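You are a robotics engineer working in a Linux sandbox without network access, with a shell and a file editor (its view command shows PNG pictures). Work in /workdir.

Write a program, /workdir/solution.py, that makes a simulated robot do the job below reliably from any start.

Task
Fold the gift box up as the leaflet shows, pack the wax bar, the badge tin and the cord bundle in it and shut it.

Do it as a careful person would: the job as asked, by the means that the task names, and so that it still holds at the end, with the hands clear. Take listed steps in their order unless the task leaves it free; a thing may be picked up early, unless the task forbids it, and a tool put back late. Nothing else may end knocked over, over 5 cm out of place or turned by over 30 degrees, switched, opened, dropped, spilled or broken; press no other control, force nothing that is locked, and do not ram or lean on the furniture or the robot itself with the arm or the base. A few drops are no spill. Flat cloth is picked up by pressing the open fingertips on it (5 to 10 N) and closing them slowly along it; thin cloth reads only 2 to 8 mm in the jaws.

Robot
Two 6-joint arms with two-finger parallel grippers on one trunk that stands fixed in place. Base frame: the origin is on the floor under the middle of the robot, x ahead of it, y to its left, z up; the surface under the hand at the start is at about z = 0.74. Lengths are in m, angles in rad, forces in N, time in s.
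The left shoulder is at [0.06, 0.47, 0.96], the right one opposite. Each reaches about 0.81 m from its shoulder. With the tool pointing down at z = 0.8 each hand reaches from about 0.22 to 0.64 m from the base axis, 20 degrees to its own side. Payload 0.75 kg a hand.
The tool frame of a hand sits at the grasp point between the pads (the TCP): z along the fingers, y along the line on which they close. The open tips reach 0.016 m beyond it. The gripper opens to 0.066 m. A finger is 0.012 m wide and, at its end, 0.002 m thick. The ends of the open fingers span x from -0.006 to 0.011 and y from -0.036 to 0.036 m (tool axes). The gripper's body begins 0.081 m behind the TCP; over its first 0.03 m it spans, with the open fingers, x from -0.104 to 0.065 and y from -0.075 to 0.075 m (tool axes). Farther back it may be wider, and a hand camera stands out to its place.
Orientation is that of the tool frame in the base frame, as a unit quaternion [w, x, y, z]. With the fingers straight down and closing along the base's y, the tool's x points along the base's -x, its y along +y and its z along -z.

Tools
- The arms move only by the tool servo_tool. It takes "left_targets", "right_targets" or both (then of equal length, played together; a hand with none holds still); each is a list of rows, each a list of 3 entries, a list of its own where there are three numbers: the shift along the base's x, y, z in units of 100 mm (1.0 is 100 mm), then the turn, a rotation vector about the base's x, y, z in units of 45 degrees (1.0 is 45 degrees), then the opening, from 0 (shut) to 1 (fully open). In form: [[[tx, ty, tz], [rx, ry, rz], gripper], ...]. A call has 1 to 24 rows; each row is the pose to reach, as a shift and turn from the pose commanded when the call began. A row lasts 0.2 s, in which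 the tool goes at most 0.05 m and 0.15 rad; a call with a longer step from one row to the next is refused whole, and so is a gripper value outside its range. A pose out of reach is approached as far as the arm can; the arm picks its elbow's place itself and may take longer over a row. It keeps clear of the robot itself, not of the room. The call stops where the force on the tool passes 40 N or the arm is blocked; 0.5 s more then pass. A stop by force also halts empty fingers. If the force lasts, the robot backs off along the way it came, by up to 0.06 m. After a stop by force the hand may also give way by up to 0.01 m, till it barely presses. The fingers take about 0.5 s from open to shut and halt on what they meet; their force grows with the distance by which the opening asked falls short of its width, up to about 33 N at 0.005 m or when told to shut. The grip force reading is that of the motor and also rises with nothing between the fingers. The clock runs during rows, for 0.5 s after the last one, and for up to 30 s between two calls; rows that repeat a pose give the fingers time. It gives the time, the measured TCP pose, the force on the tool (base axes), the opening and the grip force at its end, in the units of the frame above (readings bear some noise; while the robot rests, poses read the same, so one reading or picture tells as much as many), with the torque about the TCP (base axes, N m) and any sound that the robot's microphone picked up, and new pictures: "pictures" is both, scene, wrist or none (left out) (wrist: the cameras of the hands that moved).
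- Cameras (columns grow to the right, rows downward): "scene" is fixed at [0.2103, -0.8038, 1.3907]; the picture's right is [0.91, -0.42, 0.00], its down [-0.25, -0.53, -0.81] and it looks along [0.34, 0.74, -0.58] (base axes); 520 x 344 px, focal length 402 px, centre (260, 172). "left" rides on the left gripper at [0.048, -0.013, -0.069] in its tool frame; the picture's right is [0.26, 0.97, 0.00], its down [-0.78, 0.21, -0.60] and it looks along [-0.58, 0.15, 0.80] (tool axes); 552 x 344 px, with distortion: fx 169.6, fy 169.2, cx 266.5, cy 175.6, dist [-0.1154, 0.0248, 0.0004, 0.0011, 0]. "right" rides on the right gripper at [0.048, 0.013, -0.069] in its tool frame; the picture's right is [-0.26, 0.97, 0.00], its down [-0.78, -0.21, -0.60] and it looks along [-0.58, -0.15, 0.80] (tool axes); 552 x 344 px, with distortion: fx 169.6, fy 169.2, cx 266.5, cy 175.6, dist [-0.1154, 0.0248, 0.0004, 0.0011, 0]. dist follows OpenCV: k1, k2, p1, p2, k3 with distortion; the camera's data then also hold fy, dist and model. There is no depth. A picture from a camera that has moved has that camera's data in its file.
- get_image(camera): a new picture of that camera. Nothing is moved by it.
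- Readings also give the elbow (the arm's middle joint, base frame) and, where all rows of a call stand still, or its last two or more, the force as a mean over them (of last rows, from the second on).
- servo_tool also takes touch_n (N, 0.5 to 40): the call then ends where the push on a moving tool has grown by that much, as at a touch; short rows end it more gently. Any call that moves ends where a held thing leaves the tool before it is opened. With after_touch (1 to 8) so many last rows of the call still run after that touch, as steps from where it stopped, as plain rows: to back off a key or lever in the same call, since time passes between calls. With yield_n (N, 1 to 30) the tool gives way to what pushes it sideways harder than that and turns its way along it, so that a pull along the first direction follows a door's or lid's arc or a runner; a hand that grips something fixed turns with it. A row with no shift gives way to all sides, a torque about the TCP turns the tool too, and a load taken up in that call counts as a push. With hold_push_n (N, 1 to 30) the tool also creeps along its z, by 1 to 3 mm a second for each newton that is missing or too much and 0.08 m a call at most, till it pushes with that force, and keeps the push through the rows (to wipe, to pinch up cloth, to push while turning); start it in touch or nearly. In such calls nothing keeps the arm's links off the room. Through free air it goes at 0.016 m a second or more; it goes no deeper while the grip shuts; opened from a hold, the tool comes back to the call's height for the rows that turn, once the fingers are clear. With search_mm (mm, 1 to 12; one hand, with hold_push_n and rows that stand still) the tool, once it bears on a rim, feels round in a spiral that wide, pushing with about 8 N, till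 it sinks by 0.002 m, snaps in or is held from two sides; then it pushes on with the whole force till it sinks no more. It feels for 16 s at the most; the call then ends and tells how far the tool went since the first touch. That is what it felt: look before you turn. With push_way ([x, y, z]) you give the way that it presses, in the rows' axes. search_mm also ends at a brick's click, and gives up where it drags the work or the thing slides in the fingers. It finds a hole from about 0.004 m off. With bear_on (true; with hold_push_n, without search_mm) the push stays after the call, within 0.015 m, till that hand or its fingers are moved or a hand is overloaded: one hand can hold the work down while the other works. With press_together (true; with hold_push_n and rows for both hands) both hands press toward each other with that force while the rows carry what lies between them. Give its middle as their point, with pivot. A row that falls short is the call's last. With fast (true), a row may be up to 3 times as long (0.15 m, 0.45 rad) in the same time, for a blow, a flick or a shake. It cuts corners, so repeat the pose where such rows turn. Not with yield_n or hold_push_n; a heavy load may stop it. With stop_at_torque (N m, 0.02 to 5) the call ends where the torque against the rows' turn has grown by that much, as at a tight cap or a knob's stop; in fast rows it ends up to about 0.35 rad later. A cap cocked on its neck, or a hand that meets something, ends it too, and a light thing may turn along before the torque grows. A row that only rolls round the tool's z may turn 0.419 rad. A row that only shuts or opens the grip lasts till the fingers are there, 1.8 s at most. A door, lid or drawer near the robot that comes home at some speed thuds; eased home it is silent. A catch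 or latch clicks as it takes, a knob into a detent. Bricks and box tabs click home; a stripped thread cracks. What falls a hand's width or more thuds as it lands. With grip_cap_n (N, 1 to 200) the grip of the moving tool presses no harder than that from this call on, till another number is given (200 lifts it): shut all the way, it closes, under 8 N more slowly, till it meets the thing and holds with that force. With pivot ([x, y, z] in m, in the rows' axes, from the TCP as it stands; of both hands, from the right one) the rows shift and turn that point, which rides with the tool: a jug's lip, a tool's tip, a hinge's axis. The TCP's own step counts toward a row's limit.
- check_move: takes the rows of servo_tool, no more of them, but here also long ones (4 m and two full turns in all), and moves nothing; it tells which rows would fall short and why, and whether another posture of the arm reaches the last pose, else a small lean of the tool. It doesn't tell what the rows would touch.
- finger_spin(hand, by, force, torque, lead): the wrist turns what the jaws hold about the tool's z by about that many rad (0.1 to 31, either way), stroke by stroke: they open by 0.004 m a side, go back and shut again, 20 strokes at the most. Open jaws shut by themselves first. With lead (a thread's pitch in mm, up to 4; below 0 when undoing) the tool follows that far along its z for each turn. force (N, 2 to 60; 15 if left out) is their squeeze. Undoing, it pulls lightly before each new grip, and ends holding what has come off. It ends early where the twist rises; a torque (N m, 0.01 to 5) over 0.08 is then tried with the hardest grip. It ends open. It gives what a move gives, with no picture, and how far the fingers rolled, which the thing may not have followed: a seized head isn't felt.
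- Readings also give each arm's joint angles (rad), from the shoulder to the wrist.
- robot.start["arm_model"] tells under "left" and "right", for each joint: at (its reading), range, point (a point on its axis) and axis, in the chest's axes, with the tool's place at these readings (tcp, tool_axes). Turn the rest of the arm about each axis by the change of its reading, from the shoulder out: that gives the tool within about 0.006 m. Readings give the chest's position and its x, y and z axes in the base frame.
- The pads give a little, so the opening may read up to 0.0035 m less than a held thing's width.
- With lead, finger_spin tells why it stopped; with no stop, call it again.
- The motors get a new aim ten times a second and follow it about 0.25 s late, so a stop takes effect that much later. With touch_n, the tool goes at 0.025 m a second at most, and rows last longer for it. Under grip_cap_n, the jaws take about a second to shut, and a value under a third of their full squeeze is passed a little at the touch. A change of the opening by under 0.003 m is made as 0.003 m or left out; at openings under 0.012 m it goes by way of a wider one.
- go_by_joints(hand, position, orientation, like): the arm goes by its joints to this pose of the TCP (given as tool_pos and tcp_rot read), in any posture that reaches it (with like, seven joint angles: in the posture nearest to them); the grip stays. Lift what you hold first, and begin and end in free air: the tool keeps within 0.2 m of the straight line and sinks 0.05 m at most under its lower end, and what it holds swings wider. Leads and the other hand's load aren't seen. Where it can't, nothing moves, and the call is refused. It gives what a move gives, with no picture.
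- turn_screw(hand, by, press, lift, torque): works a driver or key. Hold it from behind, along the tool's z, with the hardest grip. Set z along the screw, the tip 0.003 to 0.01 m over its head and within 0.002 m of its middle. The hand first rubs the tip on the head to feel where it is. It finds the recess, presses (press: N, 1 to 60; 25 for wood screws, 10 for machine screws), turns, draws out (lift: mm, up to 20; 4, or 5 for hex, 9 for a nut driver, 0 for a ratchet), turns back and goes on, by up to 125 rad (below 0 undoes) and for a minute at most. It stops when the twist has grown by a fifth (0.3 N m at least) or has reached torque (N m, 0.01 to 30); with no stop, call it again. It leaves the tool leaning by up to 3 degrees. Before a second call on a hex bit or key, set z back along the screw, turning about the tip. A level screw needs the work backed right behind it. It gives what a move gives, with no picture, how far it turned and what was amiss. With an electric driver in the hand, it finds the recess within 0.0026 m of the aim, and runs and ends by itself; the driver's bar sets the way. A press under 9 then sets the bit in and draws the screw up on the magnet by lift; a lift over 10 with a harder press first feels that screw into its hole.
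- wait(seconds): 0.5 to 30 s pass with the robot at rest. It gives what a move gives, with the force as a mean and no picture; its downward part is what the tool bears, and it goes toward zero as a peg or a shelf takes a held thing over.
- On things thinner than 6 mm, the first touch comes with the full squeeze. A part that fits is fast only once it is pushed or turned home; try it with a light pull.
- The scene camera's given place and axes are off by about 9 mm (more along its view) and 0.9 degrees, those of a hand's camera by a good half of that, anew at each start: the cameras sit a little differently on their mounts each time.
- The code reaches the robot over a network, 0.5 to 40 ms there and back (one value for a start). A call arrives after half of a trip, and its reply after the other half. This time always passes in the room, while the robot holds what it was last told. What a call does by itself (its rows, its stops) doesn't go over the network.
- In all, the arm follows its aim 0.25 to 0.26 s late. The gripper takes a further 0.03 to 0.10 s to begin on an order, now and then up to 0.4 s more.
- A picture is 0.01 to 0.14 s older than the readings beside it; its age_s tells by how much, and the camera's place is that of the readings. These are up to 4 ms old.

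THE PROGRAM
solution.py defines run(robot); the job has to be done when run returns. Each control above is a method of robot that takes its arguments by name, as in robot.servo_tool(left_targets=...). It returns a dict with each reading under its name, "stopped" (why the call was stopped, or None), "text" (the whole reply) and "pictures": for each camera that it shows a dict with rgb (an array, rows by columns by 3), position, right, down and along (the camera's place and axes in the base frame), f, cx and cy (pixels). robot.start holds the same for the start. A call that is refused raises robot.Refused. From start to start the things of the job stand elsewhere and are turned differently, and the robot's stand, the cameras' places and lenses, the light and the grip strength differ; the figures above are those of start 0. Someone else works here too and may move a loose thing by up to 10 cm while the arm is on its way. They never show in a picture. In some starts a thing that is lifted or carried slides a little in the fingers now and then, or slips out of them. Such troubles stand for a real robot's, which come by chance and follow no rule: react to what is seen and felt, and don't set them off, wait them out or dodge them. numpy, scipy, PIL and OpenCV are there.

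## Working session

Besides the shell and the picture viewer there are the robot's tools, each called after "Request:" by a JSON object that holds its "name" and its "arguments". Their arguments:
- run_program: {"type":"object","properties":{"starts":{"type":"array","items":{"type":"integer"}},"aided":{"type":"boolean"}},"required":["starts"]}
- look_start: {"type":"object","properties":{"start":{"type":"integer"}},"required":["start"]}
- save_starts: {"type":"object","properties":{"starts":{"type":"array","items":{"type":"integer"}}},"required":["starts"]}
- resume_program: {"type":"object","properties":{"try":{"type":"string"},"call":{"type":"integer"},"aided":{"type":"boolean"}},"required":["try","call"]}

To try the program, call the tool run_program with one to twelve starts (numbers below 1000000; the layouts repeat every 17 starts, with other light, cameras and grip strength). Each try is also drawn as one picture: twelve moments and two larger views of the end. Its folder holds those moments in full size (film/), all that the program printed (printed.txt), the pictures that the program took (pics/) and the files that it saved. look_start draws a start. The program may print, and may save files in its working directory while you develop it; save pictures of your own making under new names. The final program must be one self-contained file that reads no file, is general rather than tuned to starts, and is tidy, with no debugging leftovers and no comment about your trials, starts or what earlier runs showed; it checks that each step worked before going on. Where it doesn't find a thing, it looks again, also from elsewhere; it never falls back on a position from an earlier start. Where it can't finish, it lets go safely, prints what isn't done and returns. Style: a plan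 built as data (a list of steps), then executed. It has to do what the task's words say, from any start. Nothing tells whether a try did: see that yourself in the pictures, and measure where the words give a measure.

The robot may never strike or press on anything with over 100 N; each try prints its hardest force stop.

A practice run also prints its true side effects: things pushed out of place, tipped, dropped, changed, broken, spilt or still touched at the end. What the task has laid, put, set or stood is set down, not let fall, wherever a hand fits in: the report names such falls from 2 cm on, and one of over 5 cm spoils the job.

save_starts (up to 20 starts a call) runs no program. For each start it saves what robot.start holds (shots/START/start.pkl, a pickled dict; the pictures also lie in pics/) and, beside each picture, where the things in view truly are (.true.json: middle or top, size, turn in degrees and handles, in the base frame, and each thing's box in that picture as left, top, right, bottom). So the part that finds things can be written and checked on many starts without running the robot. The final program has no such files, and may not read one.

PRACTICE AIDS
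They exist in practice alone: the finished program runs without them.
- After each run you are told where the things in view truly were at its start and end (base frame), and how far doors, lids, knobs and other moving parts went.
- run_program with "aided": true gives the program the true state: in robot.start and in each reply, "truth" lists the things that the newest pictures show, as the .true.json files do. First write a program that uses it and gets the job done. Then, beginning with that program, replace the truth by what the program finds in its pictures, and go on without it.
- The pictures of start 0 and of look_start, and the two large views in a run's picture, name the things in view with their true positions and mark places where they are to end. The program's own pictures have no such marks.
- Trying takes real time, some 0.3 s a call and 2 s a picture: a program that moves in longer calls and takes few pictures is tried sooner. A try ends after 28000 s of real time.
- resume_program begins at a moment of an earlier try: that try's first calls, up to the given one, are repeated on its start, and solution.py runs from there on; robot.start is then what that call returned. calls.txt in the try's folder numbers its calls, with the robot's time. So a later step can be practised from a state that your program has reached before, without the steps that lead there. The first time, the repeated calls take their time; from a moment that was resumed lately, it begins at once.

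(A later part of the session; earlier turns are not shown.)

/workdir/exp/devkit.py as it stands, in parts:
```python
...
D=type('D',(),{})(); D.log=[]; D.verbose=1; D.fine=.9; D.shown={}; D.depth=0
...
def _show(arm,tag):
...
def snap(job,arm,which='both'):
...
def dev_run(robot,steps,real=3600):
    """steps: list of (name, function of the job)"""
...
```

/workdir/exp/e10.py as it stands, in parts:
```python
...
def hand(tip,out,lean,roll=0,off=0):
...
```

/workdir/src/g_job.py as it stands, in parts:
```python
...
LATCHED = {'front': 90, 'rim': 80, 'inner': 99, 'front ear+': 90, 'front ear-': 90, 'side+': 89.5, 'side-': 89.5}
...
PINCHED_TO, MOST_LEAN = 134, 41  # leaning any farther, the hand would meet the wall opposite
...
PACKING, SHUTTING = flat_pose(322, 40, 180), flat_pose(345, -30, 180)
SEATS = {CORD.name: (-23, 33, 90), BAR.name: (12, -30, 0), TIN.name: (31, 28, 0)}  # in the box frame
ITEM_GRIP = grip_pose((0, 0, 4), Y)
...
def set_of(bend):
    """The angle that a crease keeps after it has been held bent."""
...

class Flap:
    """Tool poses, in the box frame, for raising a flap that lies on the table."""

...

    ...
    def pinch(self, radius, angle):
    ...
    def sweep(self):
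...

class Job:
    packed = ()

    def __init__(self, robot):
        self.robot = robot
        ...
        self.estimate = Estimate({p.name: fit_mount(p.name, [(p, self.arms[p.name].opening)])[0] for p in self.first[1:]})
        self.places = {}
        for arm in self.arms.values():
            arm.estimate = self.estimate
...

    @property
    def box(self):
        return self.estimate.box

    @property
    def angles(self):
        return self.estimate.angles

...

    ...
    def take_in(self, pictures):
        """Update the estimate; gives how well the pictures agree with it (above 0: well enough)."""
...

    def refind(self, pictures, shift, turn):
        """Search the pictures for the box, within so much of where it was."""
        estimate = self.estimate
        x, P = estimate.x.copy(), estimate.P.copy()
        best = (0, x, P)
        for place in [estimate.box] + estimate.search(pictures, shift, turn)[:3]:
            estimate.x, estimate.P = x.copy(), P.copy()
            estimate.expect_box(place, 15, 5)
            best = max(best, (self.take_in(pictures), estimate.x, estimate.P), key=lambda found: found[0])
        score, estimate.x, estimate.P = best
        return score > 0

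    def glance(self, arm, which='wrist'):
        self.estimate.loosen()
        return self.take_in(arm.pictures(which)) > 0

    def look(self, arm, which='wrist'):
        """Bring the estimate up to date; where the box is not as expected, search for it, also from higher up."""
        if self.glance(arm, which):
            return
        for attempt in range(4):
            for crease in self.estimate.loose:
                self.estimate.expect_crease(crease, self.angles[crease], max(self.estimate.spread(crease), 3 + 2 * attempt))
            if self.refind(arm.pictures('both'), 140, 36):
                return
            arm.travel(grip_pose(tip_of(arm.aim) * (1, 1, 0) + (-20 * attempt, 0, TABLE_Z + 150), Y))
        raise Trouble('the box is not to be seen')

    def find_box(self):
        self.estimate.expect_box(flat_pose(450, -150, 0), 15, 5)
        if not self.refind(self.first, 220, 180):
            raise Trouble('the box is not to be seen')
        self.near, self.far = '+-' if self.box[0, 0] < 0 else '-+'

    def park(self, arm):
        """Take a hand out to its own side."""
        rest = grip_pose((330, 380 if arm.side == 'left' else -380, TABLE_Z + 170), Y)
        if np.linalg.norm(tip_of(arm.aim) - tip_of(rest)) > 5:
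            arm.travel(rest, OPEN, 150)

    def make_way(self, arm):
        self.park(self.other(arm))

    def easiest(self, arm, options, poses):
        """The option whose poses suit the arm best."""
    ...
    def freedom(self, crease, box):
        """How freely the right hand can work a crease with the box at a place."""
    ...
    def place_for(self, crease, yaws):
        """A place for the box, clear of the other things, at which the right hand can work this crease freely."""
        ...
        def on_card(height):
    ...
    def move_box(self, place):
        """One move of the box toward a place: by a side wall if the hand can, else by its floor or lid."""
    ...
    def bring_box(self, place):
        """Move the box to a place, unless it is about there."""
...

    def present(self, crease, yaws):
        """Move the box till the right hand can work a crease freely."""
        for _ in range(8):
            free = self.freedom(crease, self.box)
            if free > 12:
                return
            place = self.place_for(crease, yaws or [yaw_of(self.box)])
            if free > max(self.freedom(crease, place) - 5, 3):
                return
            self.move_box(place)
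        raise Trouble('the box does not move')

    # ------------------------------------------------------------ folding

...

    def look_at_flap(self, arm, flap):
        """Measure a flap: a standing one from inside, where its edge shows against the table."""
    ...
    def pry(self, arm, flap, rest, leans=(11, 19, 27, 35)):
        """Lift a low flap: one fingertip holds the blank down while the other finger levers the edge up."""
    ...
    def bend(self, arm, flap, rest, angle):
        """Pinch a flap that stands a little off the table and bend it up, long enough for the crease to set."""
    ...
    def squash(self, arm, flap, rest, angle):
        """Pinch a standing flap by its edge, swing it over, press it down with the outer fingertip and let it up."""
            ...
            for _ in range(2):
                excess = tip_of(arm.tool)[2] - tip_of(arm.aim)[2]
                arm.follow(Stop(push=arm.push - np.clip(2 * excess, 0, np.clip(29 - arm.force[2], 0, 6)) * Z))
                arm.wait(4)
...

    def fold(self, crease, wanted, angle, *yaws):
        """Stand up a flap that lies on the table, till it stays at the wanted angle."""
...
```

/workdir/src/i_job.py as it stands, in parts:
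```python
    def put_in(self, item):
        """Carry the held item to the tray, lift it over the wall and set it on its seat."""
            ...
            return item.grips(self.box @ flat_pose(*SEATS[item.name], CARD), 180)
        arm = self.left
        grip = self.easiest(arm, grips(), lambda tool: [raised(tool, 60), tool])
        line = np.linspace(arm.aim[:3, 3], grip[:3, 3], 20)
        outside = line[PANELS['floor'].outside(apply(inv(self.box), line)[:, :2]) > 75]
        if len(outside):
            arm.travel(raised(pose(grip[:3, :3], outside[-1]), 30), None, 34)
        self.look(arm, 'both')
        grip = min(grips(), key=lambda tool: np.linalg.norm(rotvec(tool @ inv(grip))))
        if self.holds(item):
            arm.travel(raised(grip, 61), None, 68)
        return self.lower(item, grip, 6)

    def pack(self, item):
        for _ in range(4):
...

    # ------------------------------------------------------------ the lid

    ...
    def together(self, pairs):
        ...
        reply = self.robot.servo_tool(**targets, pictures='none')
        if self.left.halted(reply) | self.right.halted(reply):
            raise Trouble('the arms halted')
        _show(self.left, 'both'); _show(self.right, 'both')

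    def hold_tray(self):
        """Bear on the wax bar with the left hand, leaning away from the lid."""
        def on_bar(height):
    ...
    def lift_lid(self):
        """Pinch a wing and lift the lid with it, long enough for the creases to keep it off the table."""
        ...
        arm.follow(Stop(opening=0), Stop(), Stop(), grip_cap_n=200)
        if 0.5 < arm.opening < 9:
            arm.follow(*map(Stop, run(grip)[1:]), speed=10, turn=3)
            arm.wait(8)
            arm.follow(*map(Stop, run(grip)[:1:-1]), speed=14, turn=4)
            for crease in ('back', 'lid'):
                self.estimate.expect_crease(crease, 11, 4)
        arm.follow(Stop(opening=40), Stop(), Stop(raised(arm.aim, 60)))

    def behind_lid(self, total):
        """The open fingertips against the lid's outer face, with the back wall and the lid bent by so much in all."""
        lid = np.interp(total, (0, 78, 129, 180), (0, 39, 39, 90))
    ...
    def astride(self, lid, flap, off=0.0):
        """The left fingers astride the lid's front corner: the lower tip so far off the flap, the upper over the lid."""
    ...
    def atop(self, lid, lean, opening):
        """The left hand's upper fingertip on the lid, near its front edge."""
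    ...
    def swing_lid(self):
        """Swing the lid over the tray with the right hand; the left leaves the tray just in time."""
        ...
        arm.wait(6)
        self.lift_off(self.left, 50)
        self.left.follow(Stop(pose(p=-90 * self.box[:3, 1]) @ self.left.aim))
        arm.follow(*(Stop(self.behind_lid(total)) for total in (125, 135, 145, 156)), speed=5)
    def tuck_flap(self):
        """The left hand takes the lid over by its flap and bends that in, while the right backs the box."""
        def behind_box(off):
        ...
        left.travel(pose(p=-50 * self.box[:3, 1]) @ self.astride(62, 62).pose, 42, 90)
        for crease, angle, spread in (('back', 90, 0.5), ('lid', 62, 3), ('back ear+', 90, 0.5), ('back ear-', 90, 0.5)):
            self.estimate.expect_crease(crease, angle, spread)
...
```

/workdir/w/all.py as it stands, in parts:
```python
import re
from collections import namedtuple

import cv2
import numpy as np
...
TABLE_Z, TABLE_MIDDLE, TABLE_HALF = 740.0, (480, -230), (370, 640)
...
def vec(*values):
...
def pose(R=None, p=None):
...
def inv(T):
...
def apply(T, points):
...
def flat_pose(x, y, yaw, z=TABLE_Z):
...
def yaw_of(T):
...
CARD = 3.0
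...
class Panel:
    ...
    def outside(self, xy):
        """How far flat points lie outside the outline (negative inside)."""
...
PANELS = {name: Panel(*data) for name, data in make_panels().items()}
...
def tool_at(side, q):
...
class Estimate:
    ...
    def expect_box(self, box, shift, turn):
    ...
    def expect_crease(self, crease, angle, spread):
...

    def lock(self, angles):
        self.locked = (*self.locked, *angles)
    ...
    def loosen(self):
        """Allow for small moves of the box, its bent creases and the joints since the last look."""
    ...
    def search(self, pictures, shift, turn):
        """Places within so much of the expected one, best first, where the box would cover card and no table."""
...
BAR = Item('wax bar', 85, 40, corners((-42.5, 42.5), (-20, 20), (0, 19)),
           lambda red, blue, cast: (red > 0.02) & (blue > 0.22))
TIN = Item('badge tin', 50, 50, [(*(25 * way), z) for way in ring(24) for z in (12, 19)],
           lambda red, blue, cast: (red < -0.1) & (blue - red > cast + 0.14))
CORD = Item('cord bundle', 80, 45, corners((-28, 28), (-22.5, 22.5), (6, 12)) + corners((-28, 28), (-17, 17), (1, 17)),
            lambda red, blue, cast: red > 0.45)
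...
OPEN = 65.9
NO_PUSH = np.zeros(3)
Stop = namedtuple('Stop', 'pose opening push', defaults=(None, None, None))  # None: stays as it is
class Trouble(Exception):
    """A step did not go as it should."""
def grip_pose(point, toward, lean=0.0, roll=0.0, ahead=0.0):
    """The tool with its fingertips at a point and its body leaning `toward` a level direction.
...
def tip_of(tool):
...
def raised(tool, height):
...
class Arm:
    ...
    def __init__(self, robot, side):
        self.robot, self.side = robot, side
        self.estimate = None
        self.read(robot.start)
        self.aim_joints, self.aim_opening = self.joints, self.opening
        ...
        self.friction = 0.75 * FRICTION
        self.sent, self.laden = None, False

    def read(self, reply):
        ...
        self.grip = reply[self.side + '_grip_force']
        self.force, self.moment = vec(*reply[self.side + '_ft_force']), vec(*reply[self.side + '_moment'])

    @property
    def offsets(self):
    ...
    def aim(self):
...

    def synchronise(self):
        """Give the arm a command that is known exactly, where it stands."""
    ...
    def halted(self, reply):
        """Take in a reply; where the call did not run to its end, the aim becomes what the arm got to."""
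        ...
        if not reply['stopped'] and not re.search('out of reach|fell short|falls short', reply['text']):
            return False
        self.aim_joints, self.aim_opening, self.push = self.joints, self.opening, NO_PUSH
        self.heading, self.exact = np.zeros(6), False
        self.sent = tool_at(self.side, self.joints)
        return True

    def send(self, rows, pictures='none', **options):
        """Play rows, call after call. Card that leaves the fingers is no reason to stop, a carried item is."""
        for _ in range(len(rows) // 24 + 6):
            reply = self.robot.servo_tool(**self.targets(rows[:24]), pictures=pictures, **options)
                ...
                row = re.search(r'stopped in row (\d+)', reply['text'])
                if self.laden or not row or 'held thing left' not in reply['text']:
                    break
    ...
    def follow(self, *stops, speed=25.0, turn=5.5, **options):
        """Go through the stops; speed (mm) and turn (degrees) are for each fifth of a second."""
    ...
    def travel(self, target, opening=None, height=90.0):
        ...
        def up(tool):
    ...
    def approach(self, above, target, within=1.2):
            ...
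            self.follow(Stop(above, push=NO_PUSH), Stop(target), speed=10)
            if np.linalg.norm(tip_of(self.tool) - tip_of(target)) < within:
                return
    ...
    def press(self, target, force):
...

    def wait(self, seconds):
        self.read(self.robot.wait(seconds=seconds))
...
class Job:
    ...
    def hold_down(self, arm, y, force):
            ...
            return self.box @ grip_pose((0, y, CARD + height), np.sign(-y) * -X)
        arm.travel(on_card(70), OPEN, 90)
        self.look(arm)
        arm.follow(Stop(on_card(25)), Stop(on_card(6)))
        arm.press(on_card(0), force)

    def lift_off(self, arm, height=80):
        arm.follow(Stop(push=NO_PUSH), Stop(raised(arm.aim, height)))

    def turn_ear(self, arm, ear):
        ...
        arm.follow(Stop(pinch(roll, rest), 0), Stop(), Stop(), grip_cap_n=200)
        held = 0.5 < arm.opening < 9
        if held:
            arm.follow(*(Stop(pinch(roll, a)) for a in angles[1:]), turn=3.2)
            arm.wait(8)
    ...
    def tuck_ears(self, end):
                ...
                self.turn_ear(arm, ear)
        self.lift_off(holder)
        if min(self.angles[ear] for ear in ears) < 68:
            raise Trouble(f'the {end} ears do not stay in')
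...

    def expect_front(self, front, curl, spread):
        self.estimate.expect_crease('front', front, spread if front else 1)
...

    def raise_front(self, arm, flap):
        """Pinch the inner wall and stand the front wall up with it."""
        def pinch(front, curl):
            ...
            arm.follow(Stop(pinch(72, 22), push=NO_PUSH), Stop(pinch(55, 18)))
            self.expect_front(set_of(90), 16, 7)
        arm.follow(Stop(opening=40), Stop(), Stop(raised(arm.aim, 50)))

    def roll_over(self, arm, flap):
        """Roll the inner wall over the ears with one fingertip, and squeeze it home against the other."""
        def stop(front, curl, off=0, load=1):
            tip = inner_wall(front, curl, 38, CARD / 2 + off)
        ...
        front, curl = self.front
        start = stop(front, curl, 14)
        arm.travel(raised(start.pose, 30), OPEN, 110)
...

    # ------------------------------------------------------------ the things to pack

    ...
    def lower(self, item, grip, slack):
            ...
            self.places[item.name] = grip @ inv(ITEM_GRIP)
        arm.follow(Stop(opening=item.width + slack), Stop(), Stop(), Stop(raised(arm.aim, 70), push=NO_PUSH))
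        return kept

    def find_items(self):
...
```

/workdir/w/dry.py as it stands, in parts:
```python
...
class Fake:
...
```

View /workdir/w/v.png

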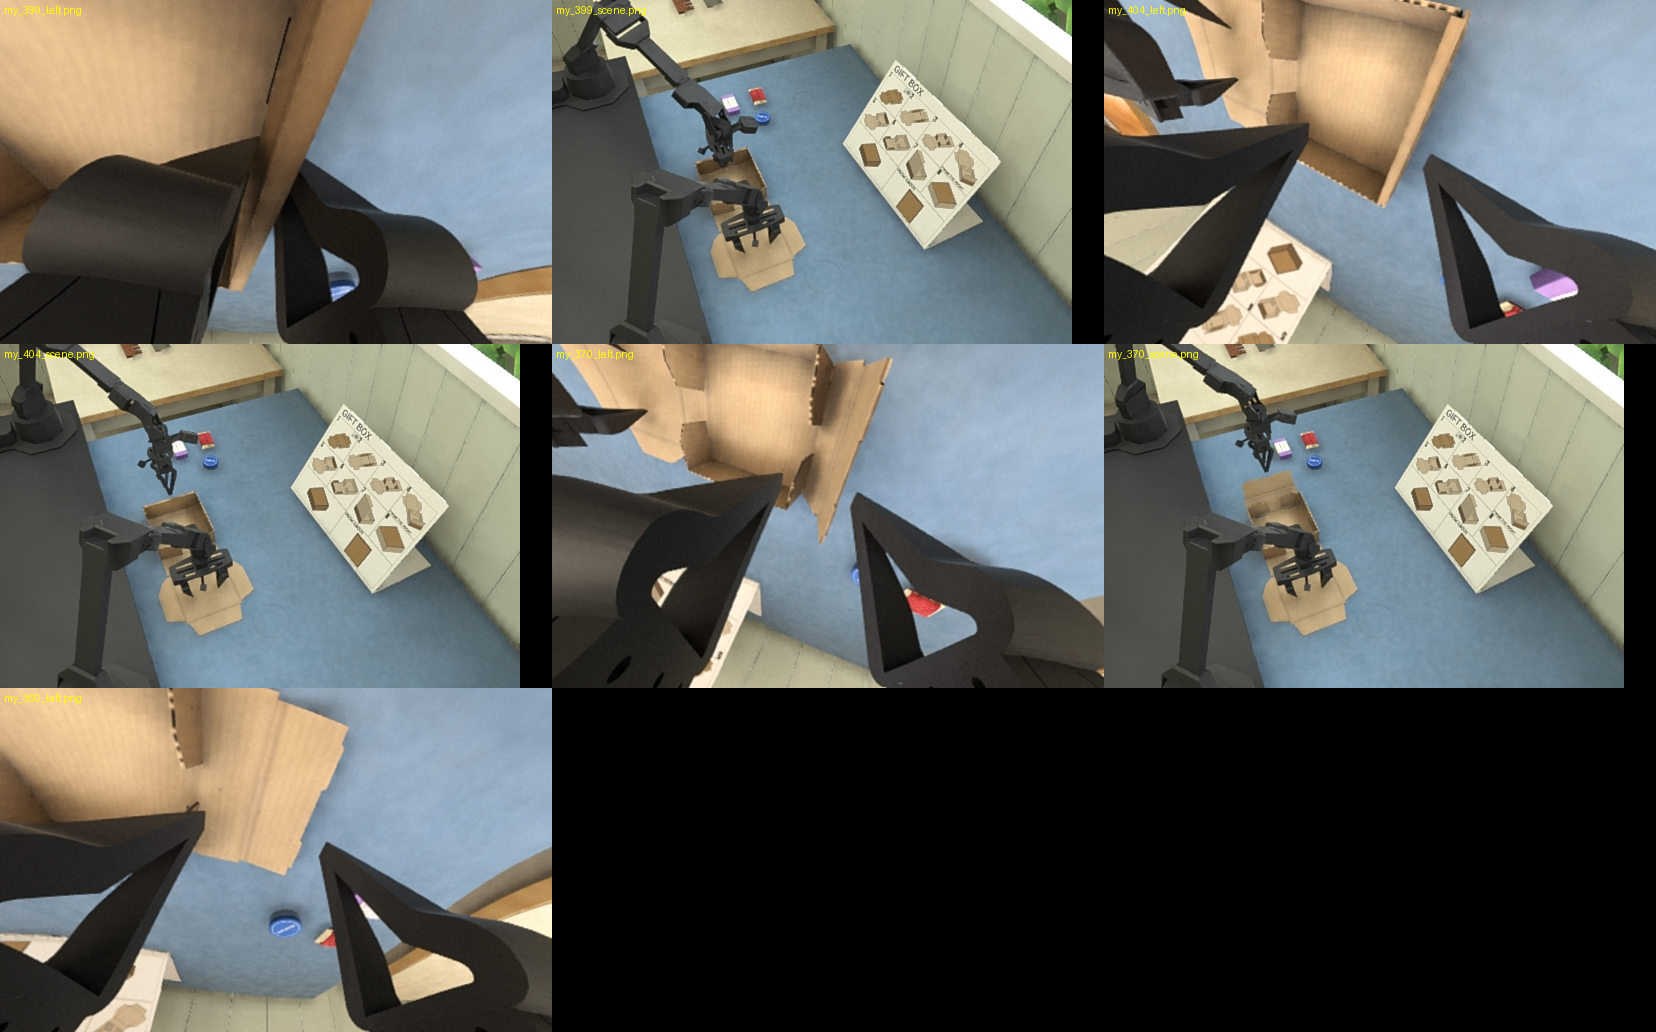

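```bash
cd /workdir && cat > w/e.py <<'E'
exec(open('w/ed.py').read())
edit('src/f_arm.py')
rep('''        self.estimate = None
        self.read''','''        self.estimate, self.clicks = None, 0
        self.read''')
rep("self.sent, self.laden = None, False","self.sent, self.exact = None, False")
rep('''vec(*reply[self.side + '_moment'])
''','''vec(*reply[self.side + '_moment'])
        self.clicks += ''.join(re.findall('heard:.*', reply['text'])).count('click')
''')
rep('''    def synchronise(self):''','''    @property
    def lag(self):
        """How far the fingertips stay behind their aim."""
        return tip_of(self.aim) - tip_of(self.tool)

    def synchronise(self):''')
rep('''            return False
        self.aim_joints, self.aim_opening, self.push = self.joints, self.opening, NO_PUSH
        self.heading, self.exact = np.zeros(6), False
        self.sent = tool_at(self.side, self.joints)
        return True
''','''            return False
        self.give_up_aim()
        return True

    def give_up_aim(self):
        self.aim_joints, self.aim_opening, self.push = self.joints, self.opening, NO_PUSH
        self.heading, self.exact = np.zeros(6), False
        self.sent = tool_at(self.side, self.joints)
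''')
rep('"""Play rows, call after call. Card that leaves the fingers is no reason to stop, a carried item is."""','"""Play rows, call after call; they go on where something leaves the fingers, as the caller checks its grip."""')
rep("if self.laden or not row or","if not row or")
rep("if np.linalg.norm(tip_of(self.tool) - tip_of(target)) < within:","if np.linalg.norm(self.lag) < within:")
rep('''    def wait(self''','''    def lift_off(self, height=80):
        self.follow(Stop(push=NO_PUSH), Stop(raised(self.aim, height)))

    def wait(self''')

edit('src/e_track.py')
rep('''    def lock(self''','''    def expect(self, shape):
        """A shape gives some creases an angle and a spread each."""
        for crease, (angle, spread) in shape.items():
            self.expect_crease(crease, angle, spread)

    def lock(self''')

edit('src/g_job.py')
rep("SEATS = {CORD.name: (-23, 33, 90), BAR.name: (12, -30, 0), TIN.name: (31, 28, 0)}","SEATS = {BAR.name: (12, -31, 0), TIN.name: (36, 30, 0), CORD.name: (-24, 33, 90)}")
rep('''class Flap:''','''def front_shape(front, curl):
    return {'front': (front, 7 if front else 1), 'rim': (curl / 2, 2), 'inner': (curl / 2, 7)}


def lid_shape(back, lid, flap, spread):
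    ear = (np.interp(back, (60, 88), (85, 90)), 2)
    return {'back': (back, spread if back < 80 else 2), 'lid': (lid, spread), 'flap': (flap, spread), 'back ear+': ear, 'back ear-': ear}


class Flap:''')
rep('''class Job:
    packed = ()

''','''class Job:
''')
rep('''        self.places = {}
''','''        self.places, self.packed, self.held = {}, set(), None
        self.shapes = [{}]  # what the box may have sprung to, unseen
''')
swap('    def refind(','    def find_box','''    def refind(self, pictures, shift, turn):
        """Search the pictures for the box, in any of its likely shapes and within so much of where it was."""
        estimate = self.estimate
        x, P = estimate.x.copy(), estimate.P.copy()
        best = (0, x, P)
        for shape in self.shapes:
            estimate.x, estimate.P = x.copy(), P.copy()
            estimate.expect(shape)
            shaped = estimate.x, estimate.P
            for place in [estimate.box] + estimate.search(pictures, shift, turn)[:3]:
                estimate.x, estimate.P = map(np.copy, shaped)
                estimate.expect_box(place, 15, 5)
                best = max(best, (self.take_in(pictures), estimate.x, estimate.P), key=lambda found: found[0])
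        score, estimate.x, estimate.P = best
        return score > 0

    def recognise(self, arm):
        """Find the box and its shape afresh, if need be from higher up."""
        for attempt in range(4):
            for crease in self.estimate.loose:
                self.estimate.expect_crease(crease, self.angles[crease], max(self.estimate.spread(crease), 3 + 2 * attempt))
            if self.refind(arm.pictures('both'), 140, 36):
                return
            arm.travel(grip_pose(tip_of(arm.aim) * (1, 1, 0) + (-20 * attempt, 0, TABLE_Z + 150), Y))
        raise Trouble('the box is not to be seen')

    def glance(self, arm, which='wrist'):
        """Bring the estimate up to date, if the pictures show the box as expected."""
        self.estimate.loosen()
        return self.take_in(arm.pictures(which)) > 0

    def look(self, arm, which='wrist'):
        if not self.glance(arm, which):
            self.recognise(arm)

''')
swap('    def find_box','    def park','''    def find_box(self):
        """Find the flat blank in the first pictures, or else from above the table's middle."""
        pictures = self.first
        for y in (-150, -330, 0, None):
            self.estimate.expect_box(flat_pose(450, -150, 0), 15, 5)
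            if self.refind(pictures, 220, 180):
                self.near, self.far = '+-' if self.box[0, 0] < 0 else '-+'
                return
            if y is not None:
                self.make_way(self.right)
                self.right.travel(grip_pose((400, y, TABLE_Z + 190), Y), OPEN, 150)
                pictures = self.right.pictures('both')
        raise Trouble('the box is not to be seen')

''')
swap('    def present(','    # ------------------------------------------------------------ folding','''    def present(self, crease, yaws):
        """Move the box till the right hand can work a crease freely; gives the number of moves."""
        for moves in range(8):
            free = self.freedom(crease, self.box)
            if free > 12:
                return moves
            place = self.place_for(crease, yaws or [yaw_of(self.box)])
            if free > max(self.freedom(crease, place) - 5, 3):
                return moves
            self.move_box(place)
        raise Trouble('the box does not move')

''')
rep("excess = tip_of(arm.tool)[2] - tip_of(arm.aim)[2]\n                arm.follow(Stop(push=arm.push - np.clip(2 * excess,","arm.follow(Stop(push=arm.push - np.clip(-2 * arm.lag[2],")
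swap('    def fold(',None,'''    def fold(self, crease, wanted, angle, yaws=()):
        """Stand up a flap that lies on the table by bending it to an angle, till it stays at the wanted one."""
        arm = self.right
        self.make_way(arm)
        for attempt in range(16):
            if self.angles[crease] < min(wanted, 80):
                self.present(crease, yaws)
            flap = self.easiest(arm, [Flap(crease, roll) for roll in (0, 180)], lambda f: [self.box @ t for t in f.sweep()])
            rest = self.look_at_flap(arm, flap)
            if rest >= wanted:
                return
            if self.present(crease, yaws):
                continue
            if rest > 58:
                bent = self.squash(arm, flap, rest, angle + 4 * (rest > 80))
                wanted -= 1.5 * (bent > 0)
            elif rest > 28 - attempt:
                bent = self.bend(arm, flap, rest, min(angle, 120))
            else:
                bent = self.pry(arm, flap, max(rest, 0), (11, 19, 27, 35) if rest < 12 else (10, 19, 28))
            self.estimate.expect_box(pose(p=-8 * (bent > 90) * self.box[:3, :3] @ flap.way) @ self.box, 9, 3)
            self.estimate.expect_crease(crease, max(set_of(bent), rest), 7)
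            for ear in (name for name, panel in PANELS.items() if panel.parent == crease and bent > PINCHED_TO):
                self.estimate.expect_crease(ear, -20, 5.5)
        raise Trouble(f'the {crease} does not stay up')

    def fold_sides(self):
        """Stand both sides up, then see that neither was knocked back."""
        for wanted in (89.5, 85):
            self.fold('side' + self.near, wanted, 157)
            self.fold('side' + self.far, wanted, 157, (150, 165))

    def fold_wings(self):
        self.estimate.lock({'back': 0, 'lid': 0})
        for wanted in (88.5, 85):
            for wing in ('wing-', 'wing+'):
                self.fold(wing, wanted, 156, (180,))
''')
rep("        self.estimate.lock({'back': 0, 'lid': 0})\n","")

edit('src/h_job.py')
rep('''        arm.travel(on_card(70), OPEN, 90)
        self.look(arm)
        arm.follow(Stop(on_card(25)), Stop(on_card(6)))
        arm.press(on_card(0), force)

    def lift_off(self, arm, height=80):
        arm.follow(Stop(push=NO_PUSH), Stop(raised(arm.aim, height)))
''','''        if not arm.push.any():
            arm.travel(on_card(70), OPEN, 90)
            self.look(arm)
            arm.follow(Stop(on_card(25)), Stop(on_card(6)))
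            arm.press(on_card(0), force)
''')
rep('''        self.lift_off(holder)
        if min(self.angles[ear] for ear in ears) < 68:''','''        holder.lift_off()
        if any(self.angles[ear] < 68 for ear in ears):''')
swap('    def expect_front(','    def raise_front','''    def inner_flap(self):
        return self.easiest(self.left, [Flap('inner', roll) for roll in (0, 180)],
                            lambda flap: [self.box @ flap.pinch(24, angle) for angle in (130, 90, 45)])

    def start_front(self):
        """Lift the inner wall's edge off the table, while the ears still leave room for the hand."""
        arm = self.left
        self.make_way(arm)
        flap = self.inner_flap()
        for _ in range(5):
            self.look_at_flap(arm, flap)
            if sum(self.front) > 11:
                return
            reached = self.pry(arm, flap, 0, (11, 19, 27, 35, 42))
            self.estimate.expect_box(self.box, 6, 2)
            self.estimate.expect(front_shape(0, 2 * set_of(reached / 2)))
        raise Trouble('the inner wall does not come up')

''')
rep('''    def raise_front(self, arm, flap):
        """Pinch the inner wall and stand the front wall up with it."""''','''    def pull_up(self, arm, flap):
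        """Pinch the inner wall and pull the front wall upright with it, long enough for its crease to set."""''')
rep('''        held = 0.5 < arm.opening < 9
        if held:
            for a, b in ((front''','''        if 0.5 < arm.opening < 9:
            for a, b in ((front''')
rep("            self.expect_front(set_of(90), 16, 7)\n","")
swap('    def roll_over(','        def stop(','''    def raise_front(self):
        arm, flap = self.left, self.inner_flap()
        self.hold_down(self.right, 215, 20)
        self.shapes = [front_shape(front, 17) for front in (set_of(90), 25, 0)]
        for _ in range(4):
            if self.front[0] > 35:
                return
            self.look_at_flap(arm, flap)
            self.pull_up(arm, flap)
            self.recognise(arm)
        raise Trouble('the front wall does not stay up')

    def roll_over(self, arm, flap):
        """Roll the inner wall over the ears with one fingertip and squeeze it home; False if no tab clicked."""
''')
swap("        start = stop(front, curl, 14)",'    # ------------------------------------------------------------ the things','''        start, heard = stop(front, curl, 14), arm.clicks
        arm.travel(raised(start.pose, 30), OPEN, 110)
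        arm.follow(start, speed=10)
        path = [(front, curl)] + [(90, angle) for angle in range(30, 181, 15) if angle > curl + 5]
        for a, b in zip(path, path[1:]):
            arm.follow(*(stop(*state) for state in np.linspace(a, b, 4)), speed=2.0)
        arm.follow(Stop(opening=0), Stop(), Stop(), Stop(), grip_cap_n=200)
        arm.follow(Stop(push=-25 * Z), Stop(), Stop())
        for squeeze in (24, 18, 14, 11, 8, 6):  # as the squeeze eases, the tabs slide back over their slots
            if arm.clicks < heard + 2:
                arm.follow(Stop(), Stop(), Stop(), grip_cap_n=squeeze)
                arm.wait(1)
        arm.follow(Stop(push=NO_PUSH), Stop(opening=16), Stop(), Stop(), grip_cap_n=200)
        if arm.clicks == heard:
            arm.follow(*(stop(90, angle, 2, 0) for angle in range(165, 89, -15)), speed=5)
        arm.follow(Stop(raised(arm.aim, 45), 30), Stop(raised(arm.aim, 95), OPEN), speed=12)
        return arm.clicks > heard

    def latch_front(self):
        arm, flap = self.left, self.inner_flap()
        self.hold_down(self.right, 215, 20)
        self.shapes = [{crease: (angle, 1) for crease, angle in LATCHED.items()}]
        self.shapes += [front_shape(set_of(90), curl) for curl in (110, 80, 50, 20)]
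        for _ in range(4):
            clicked = self.roll_over(arm, flap)
            self.recognise(arm)
            if clicked and self.front[0] > 80:
                self.estimate.lock(LATCHED)
                return self.right.lift_off()
        raise Trouble('the tabs do not click home')

''')
rep('''                if self.holds(item):
                    return
''','''                if self.holds(item):
                    self.held = item
                    return
''')
rep('''        arm.follow(Stop(opening=item.width + slack), Stop(), Stop(), Stop(raised(arm.aim, 70), push=NO_PUSH))
''','''        arm.follow(Stop(opening=item.width + slack), Stop(), Stop(), Stop(raised(arm.aim, 70), push=NO_PUSH))
        self.held = None
''')

edit('src/i_job.py')
rep('''        return self.lower(item, grip, 6)
''','''        self.lower(item, grip, 6)
''')
swap('    def pack(','    # ------------------------------------------------------------ the lid','''    def lies_inside(self, item):
        arm = self.left
        arm.travel(raised(arm.aim, TABLE_Z + 115 - tip_of(arm.aim)[2]), OPEN)
        if self.spot(item, arm.pictures('both'), TABLE_Z + CARD) >= 30:
            self.search_for(item)
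        return PANELS['floor'].outside(apply(inv(self.box), self.places[item.name][:3, 3])[:2]) < -15

    def pack(self, item):
        for _ in range(5):
            self.pick(item)
            self.put_in(item)
            if self.lies_inside(item):
                return self.packed.add(item.name)
        raise Trouble(f'the {item.name} keeps slipping')

''')
rep("        _show(self.left, 'both'); _show(self.right, 'both')\n","")
rep('''            for crease in ('back', 'lid'):
                self.estimate.expect_crease(crease, 11, 4)
        arm.follow(Stop(opening=40), Stop(), Stop(raised(arm.aim, 60)))
''','''        arm.follow(Stop(opening=40), Stop(), Stop(raised(arm.aim, 60)))
        self.shapes = [lid_shape(angle, angle, self.angles['flap'], 2.5) for angle in (11, 0)]
        self.recognise(arm)
''')
rep("        self.lift_off(self.left, 50)\n","        self.left.lift_off(50)\n")
swap("        for crease, angle, spread in (('back', 90, 0.5)",None,'''        self.estimate.expect(lid_shape(90, 62, self.angles['flap'], 3.5))
        self.estimate.expect_box(self.box, 5, 1)
        self.look(left, 'both')
        lid, rest = self.angles['lid'], self.angles['flap']
        if self.angles['back'] < 80:
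            raise Trouble('the wings do not go in')
        left.follow(self.astride(lid, rest, 14), self.astride(lid, rest), squeeze(lid + 2, rest + 5, 2)[0], speed=6)
        right.follow(Stop(raised(right.aim, 20)), Stop(raised(behind_box(25), 60)), speed=14)
        self.estimate.expect(lid_shape(89, lid + 2, rest + 5, 2))
        self.glance(right)
        right.follow(Stop(behind_box(15)), Stop(behind_box(1)), speed=10)
        self.together([squeeze(*state) for state in np.linspace((lid + 2, rest + 5, 2), (lid + 4, 112, 8), 24)])
        if (left.lag - right.lag) @ self.box[:3, 1] > 6:
            raise Trouble('the flap does not give')
        self.together([squeeze(angle, 112, 8) for angle in np.linspace(lid + 4, 79, 16)])
        self.together([squeeze(79, 112 - 7 * t, 8 - 5 * t) for t in np.linspace(0, 1, 5)])
        left.follow(*(self.atop(79, 50 - 30 * t, 29 + 21 * t)._replace(push=-3 * Z) for t in np.linspace(0, 1, 5)), turn=2.5)

    def press_lid(self):
        """Press the lid home, long enough for its creases to set."""
        left, right = self.left, self.right
        left.follow(*(self.atop(lid, 20, 50) for lid in (82, 86, 89)), speed=3)
        if left.lag[2] > -3:
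            left.follow(self.atop(90, 20, 50)._replace(push=-9 * Z), speed=3)
            left.wait(12)
        right.follow(Stop(pose(p=40 * self.box[:3, 1]) @ right.aim, push=NO_PUSH))
        left.follow(Stop(push=NO_PUSH), Stop(raised(left.aim, 10)), speed=3)
        left.follow(Stop(raised(left.aim, 130)), speed=12)

    def shut(self):
        """Shut the lid and see, with both hands off, that it stays shut."""
        for _ in range(5):
            total = self.angles['back'] + self.angles['lid']
            if total > 174 and self.angles['flap'] > 70:
                return
            if total < 14:
                self.bring_box(SHUTTING)
            if total < 115:
                self.hold_tray()
            if total < 14:
                self.lift_lid()
                continue
            flap = self.angles['flap']
            self.shapes = [lid_shape(89, 91, 88, 2), lid_shape(86, 82, 35, 4), lid_shape(86, 58, 40, 7),
                           lid_shape(87, 60, flap, 7), lid_shape(51, 45, flap, 7), lid_shape(30, 30, flap, 7)]
            self.swing_lid()
            self.tuck_flap()
            self.press_lid()
            self.park(self.right)
            self.left.wait(10)
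            self.recognise(self.left)
        raise Trouble('the lid does not stay shut')

    # ------------------------------------------------------------ when a step goes wrong

    def let_go(self, arm):
        """Set down what a hand carries, ease its push and its grip, and lift it clear."""
        arm.wait(0.5)
        arm.give_up_aim()
        if arm is self.left and self.held:
            self.held = None
            arm.follow(Stop(raised(arm.aim, min(TABLE_Z + 7 - tip_of(arm.aim)[2], 0)), 0), speed=8)
        arm.follow(Stop(opening=np.clip(arm.opening + 10, 24, OPEN)), Stop(), Stop(), grip_cap_n=200)
        arm.follow(Stop(raised(arm.aim, max(TABLE_Z + 130 - tip_of(arm.aim)[2], 0))), speed=12)

    def retire(self):
        """Take both hands away."""
        for action in (self.let_go, self.park):
            for arm in self.arms.values():
                with suppress(Trouble, self.robot.Refused):
                    action(arm)

    def carry_out(self, step):
        """Do a step; where it goes wrong, let go, look again and try once more."""
        self.shapes = [{}]
        for attempt in range(3):
            try:
                if attempt and self.near:
                    self.right.travel(self.lookout(), OPEN, 220)
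                    self.recognise(self.right)
                step.action(self, *step.arguments)
                return True
            except (Trouble, self.robot.Refused) as trouble:
                print(f'{step.what}: {trouble}')
                self.retire()
        return False
''')
rep('''        if self.left.halted(reply) | self.right.halted(reply):
''','''        if self.left.halted(reply) | self.right.halted(reply):
''')
rep('''        arm = self.left
        arm.travel(on_bar(60), 44, 85)
        self.look(arm)
        arm.follow(Stop(on_bar(30)), Stop(on_bar(6)))
        arm.press(on_bar(0), 13)
''','''        arm = self.left
        if not arm.push.any():
            arm.travel(on_bar(60), 44, 85)
            self.look(arm)
            arm.follow(Stop(on_bar(30)), Stop(on_bar(6)))
            arm.press(on_bar(0), 13)
''')
rep("self.right.travel(self.lookout(), OPEN, 220)","self.right.travel(grip_pose((*np.clip(self.box[:2, 3], (330, -450), (430, -120)), TABLE_Z + 230), Y), OPEN, 230)")
edit('src/g_job.py')
rep("        self.places, self.packed, self.held = {}, set(), None\n","        self.near = self.far = None  # the box's sides, as they first lie to the robot\n        self.places, self.packed, self.held = {}, set(), None\n")
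edit('src/a_geom.py')
rep("from collections import namedtuple\n","from collections import namedtuple\nfrom contextlib import suppress\n")
open('src/z_plan.py','w').write('''

# ---------------------------------------------------------------- the plan

Step = namedtuple('Step', 'what action arguments', defaults=((),))

PLAN = [
    Step('find the box', Job.find_box),
    Step('find the things to pack', Job.find_items),
    Step('stand the sides up', Job.fold_sides),
    Step('move the things aside', Job.clear_away),
    Step('turn the back ears in', Job.tuck_ears, ('back',)),
    Step('lift the edge of the inner wall', Job.start_front),
    Step('turn the front ears in', Job.tuck_ears, ('front',)),
    Step('stand the front wall up', Job.raise_front),
    Step('roll the inner wall over till its tabs click', Job.latch_front),
    Step('stand the wings of the lid up', Job.fold_wings),
    Step('stand the flap of the lid up', Job.fold, ('flap', 55, 120, (180,))),
    Step('bring the box to the things', Job.bring_box, (PACKING,)),
    Step('pack the wax bar', Job.pack, (BAR,)),
    Step('pack the badge tin', Job.pack, (TIN,)),
    Step('pack the cord bundle', Job.pack, (CORD,)),
    Step('shut the lid', Job.shut),
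]


def run(robot):
    job = Job(robot)
    for i, step in enumerate(PLAN):
        if not job.carry_out(step):
            print('Not done: ' + '; '.join(step.what for step in PLAN[i:]))
            return
    job.retire()
    print('The box is folded, packed and shut.')
''')
open('exp/all.py','w').write('''_together=Job.together
def together(self,pairs): _together(self,pairs); _show(self.left,'both'); _show(self.right,'both')
Job.together=together
def _do(j,step):
    D.fine=.4 if step.action in (Job.shut,Job.latch_front) else .9
    if not j.carry_out(step): raise Trouble('gave up: '+step.what)
NAMES='find items sides clear backears startfront frontears raise latch wings flap topack bar tin cord shut'.split()
STEPS=[(n,lambda j,s=s:_do(j,s)) for n,s in zip(NAMES,PLAN)]+[('retire',lambda j:(j.retire(),snap(j,j.right,'scene')))]
def run(robot): dev_run(robot,STEPS,7000)
''')
E
python3 w/e.py && grep -n "lift_off\|expect_front\|snap(\|_show\|chain(" src/*.py
```

```text
src/f_arm.py:193:    def lift_off(self, height=80):
src/h_job.py:55:        holder.lift_off()
src/h_job.py:157:                return self.right.lift_off()
src/i_job.py:104:        self.left.lift_off(50)
```

```bash
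cd /workdir && ls && ls src exp w && wc -l src/*.py && cat build.sh && cat exp/all.py
```

```text
build.sh
exp
old
pics
runs
shots
solution.py
src
start0
w
exp:
all.py
devkit.py
e1.py
e10.py
e2.py
e3.py
e4.py
e5.py
e6.py
e7.py
e8.py
e9.py
f1.py
f2.py
f3.py
f4.py
f5.py
f6.py
f7.py
f8.py
f9.py
guard.py
lib0.py
lib1.py
poses10.py

src:
a_geom.py
b_box.py
c_cam.py
d_kin.py
e_track.py
e_zitems.py
f_arm.py
g_job.py
h_job.py
i_job.py
z_plan.py

w:
a.png
all.py
b.png
cal.pkl
cam.py
dev.py
dry.py
dryhooks.py
e.py
ed.py
f1.py
f2.py
fake0.py
gen10.py
geo.py
leaf1.png
leaf10.png
leaf2.png
leaf4.png
lg.sh
m0.png
m1.png
mont.py
r1.py
r2.py
refit.py
show.py
t1.py
t10.py
t11.py
t12.py
t13.py
t14.py
t15.py
t16.py
t17.py
t2.py
t20.py
t21.py
t22.py
t23.py
t3.py
t30.py
t4.py
t40.py
t5.py
t6.py
t7.py
t8.py
t9.py
v.png
v.py
   88 src/a_geom.py
  121 src/b_box.py
  125 src/c_cam.py
   65 src/d_kin.py
  215 src/e_track.py
   68 src/e_zitems.py
  201 src/f_arm.py
  441 src/g_job.py
  280 src/h_job.py
  204 src/i_job.py
   34 src/z_plan.py
 1842 total
#!/bin/bash
# build.sh EXP [RUNDIR STEP [FROM]]
cd /workdir; cat src/[a-z]_*.py exp/devkit.py exp/$1.py > solution.py
python3 - "$@" >> solution.py <<'Q'
import sys,pickle
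if len(sys.argv)>2:
    n,st=pickle.load(open(f'/workdir/runs/{sys.argv[2]}/states.pkl','rb'))[sys.argv[3]]
    print('STATE=',repr(st)); print('FROM=',repr(sys.argv[-1])); print('resume',sys.argv[2],'call',n,file=sys.stderr)
else: print('STATE=None')
Q
grep -n "while " src/*.py exp/$1.py | grep -v '#' | grep -v '"""'
true
_together=Job.together
def together(self,pairs): _together(self,pairs); _show(self.left,'both'); _show(self.right,'both')
Job.together=together
def _do(j,step):
    D.fine=.4 if step.action in (Job.shut,Job.latch_front) else .9
    if not j.carry_out(step): raise Trouble('gave up: '+step.what)
NAMES='find items sides clear backears startfront frontears raise latch wings flap topack bar tin cord shut'.split()
STEPS=[(n,lambda j,s=s:_do(j,s)) for n,s in zip(NAMES,PLAN)]+[('retire',lambda j:(j.retire(),snap(j,j.right,'scene')))]
def run(robot): dev_run(robot,STEPS,7000)
```

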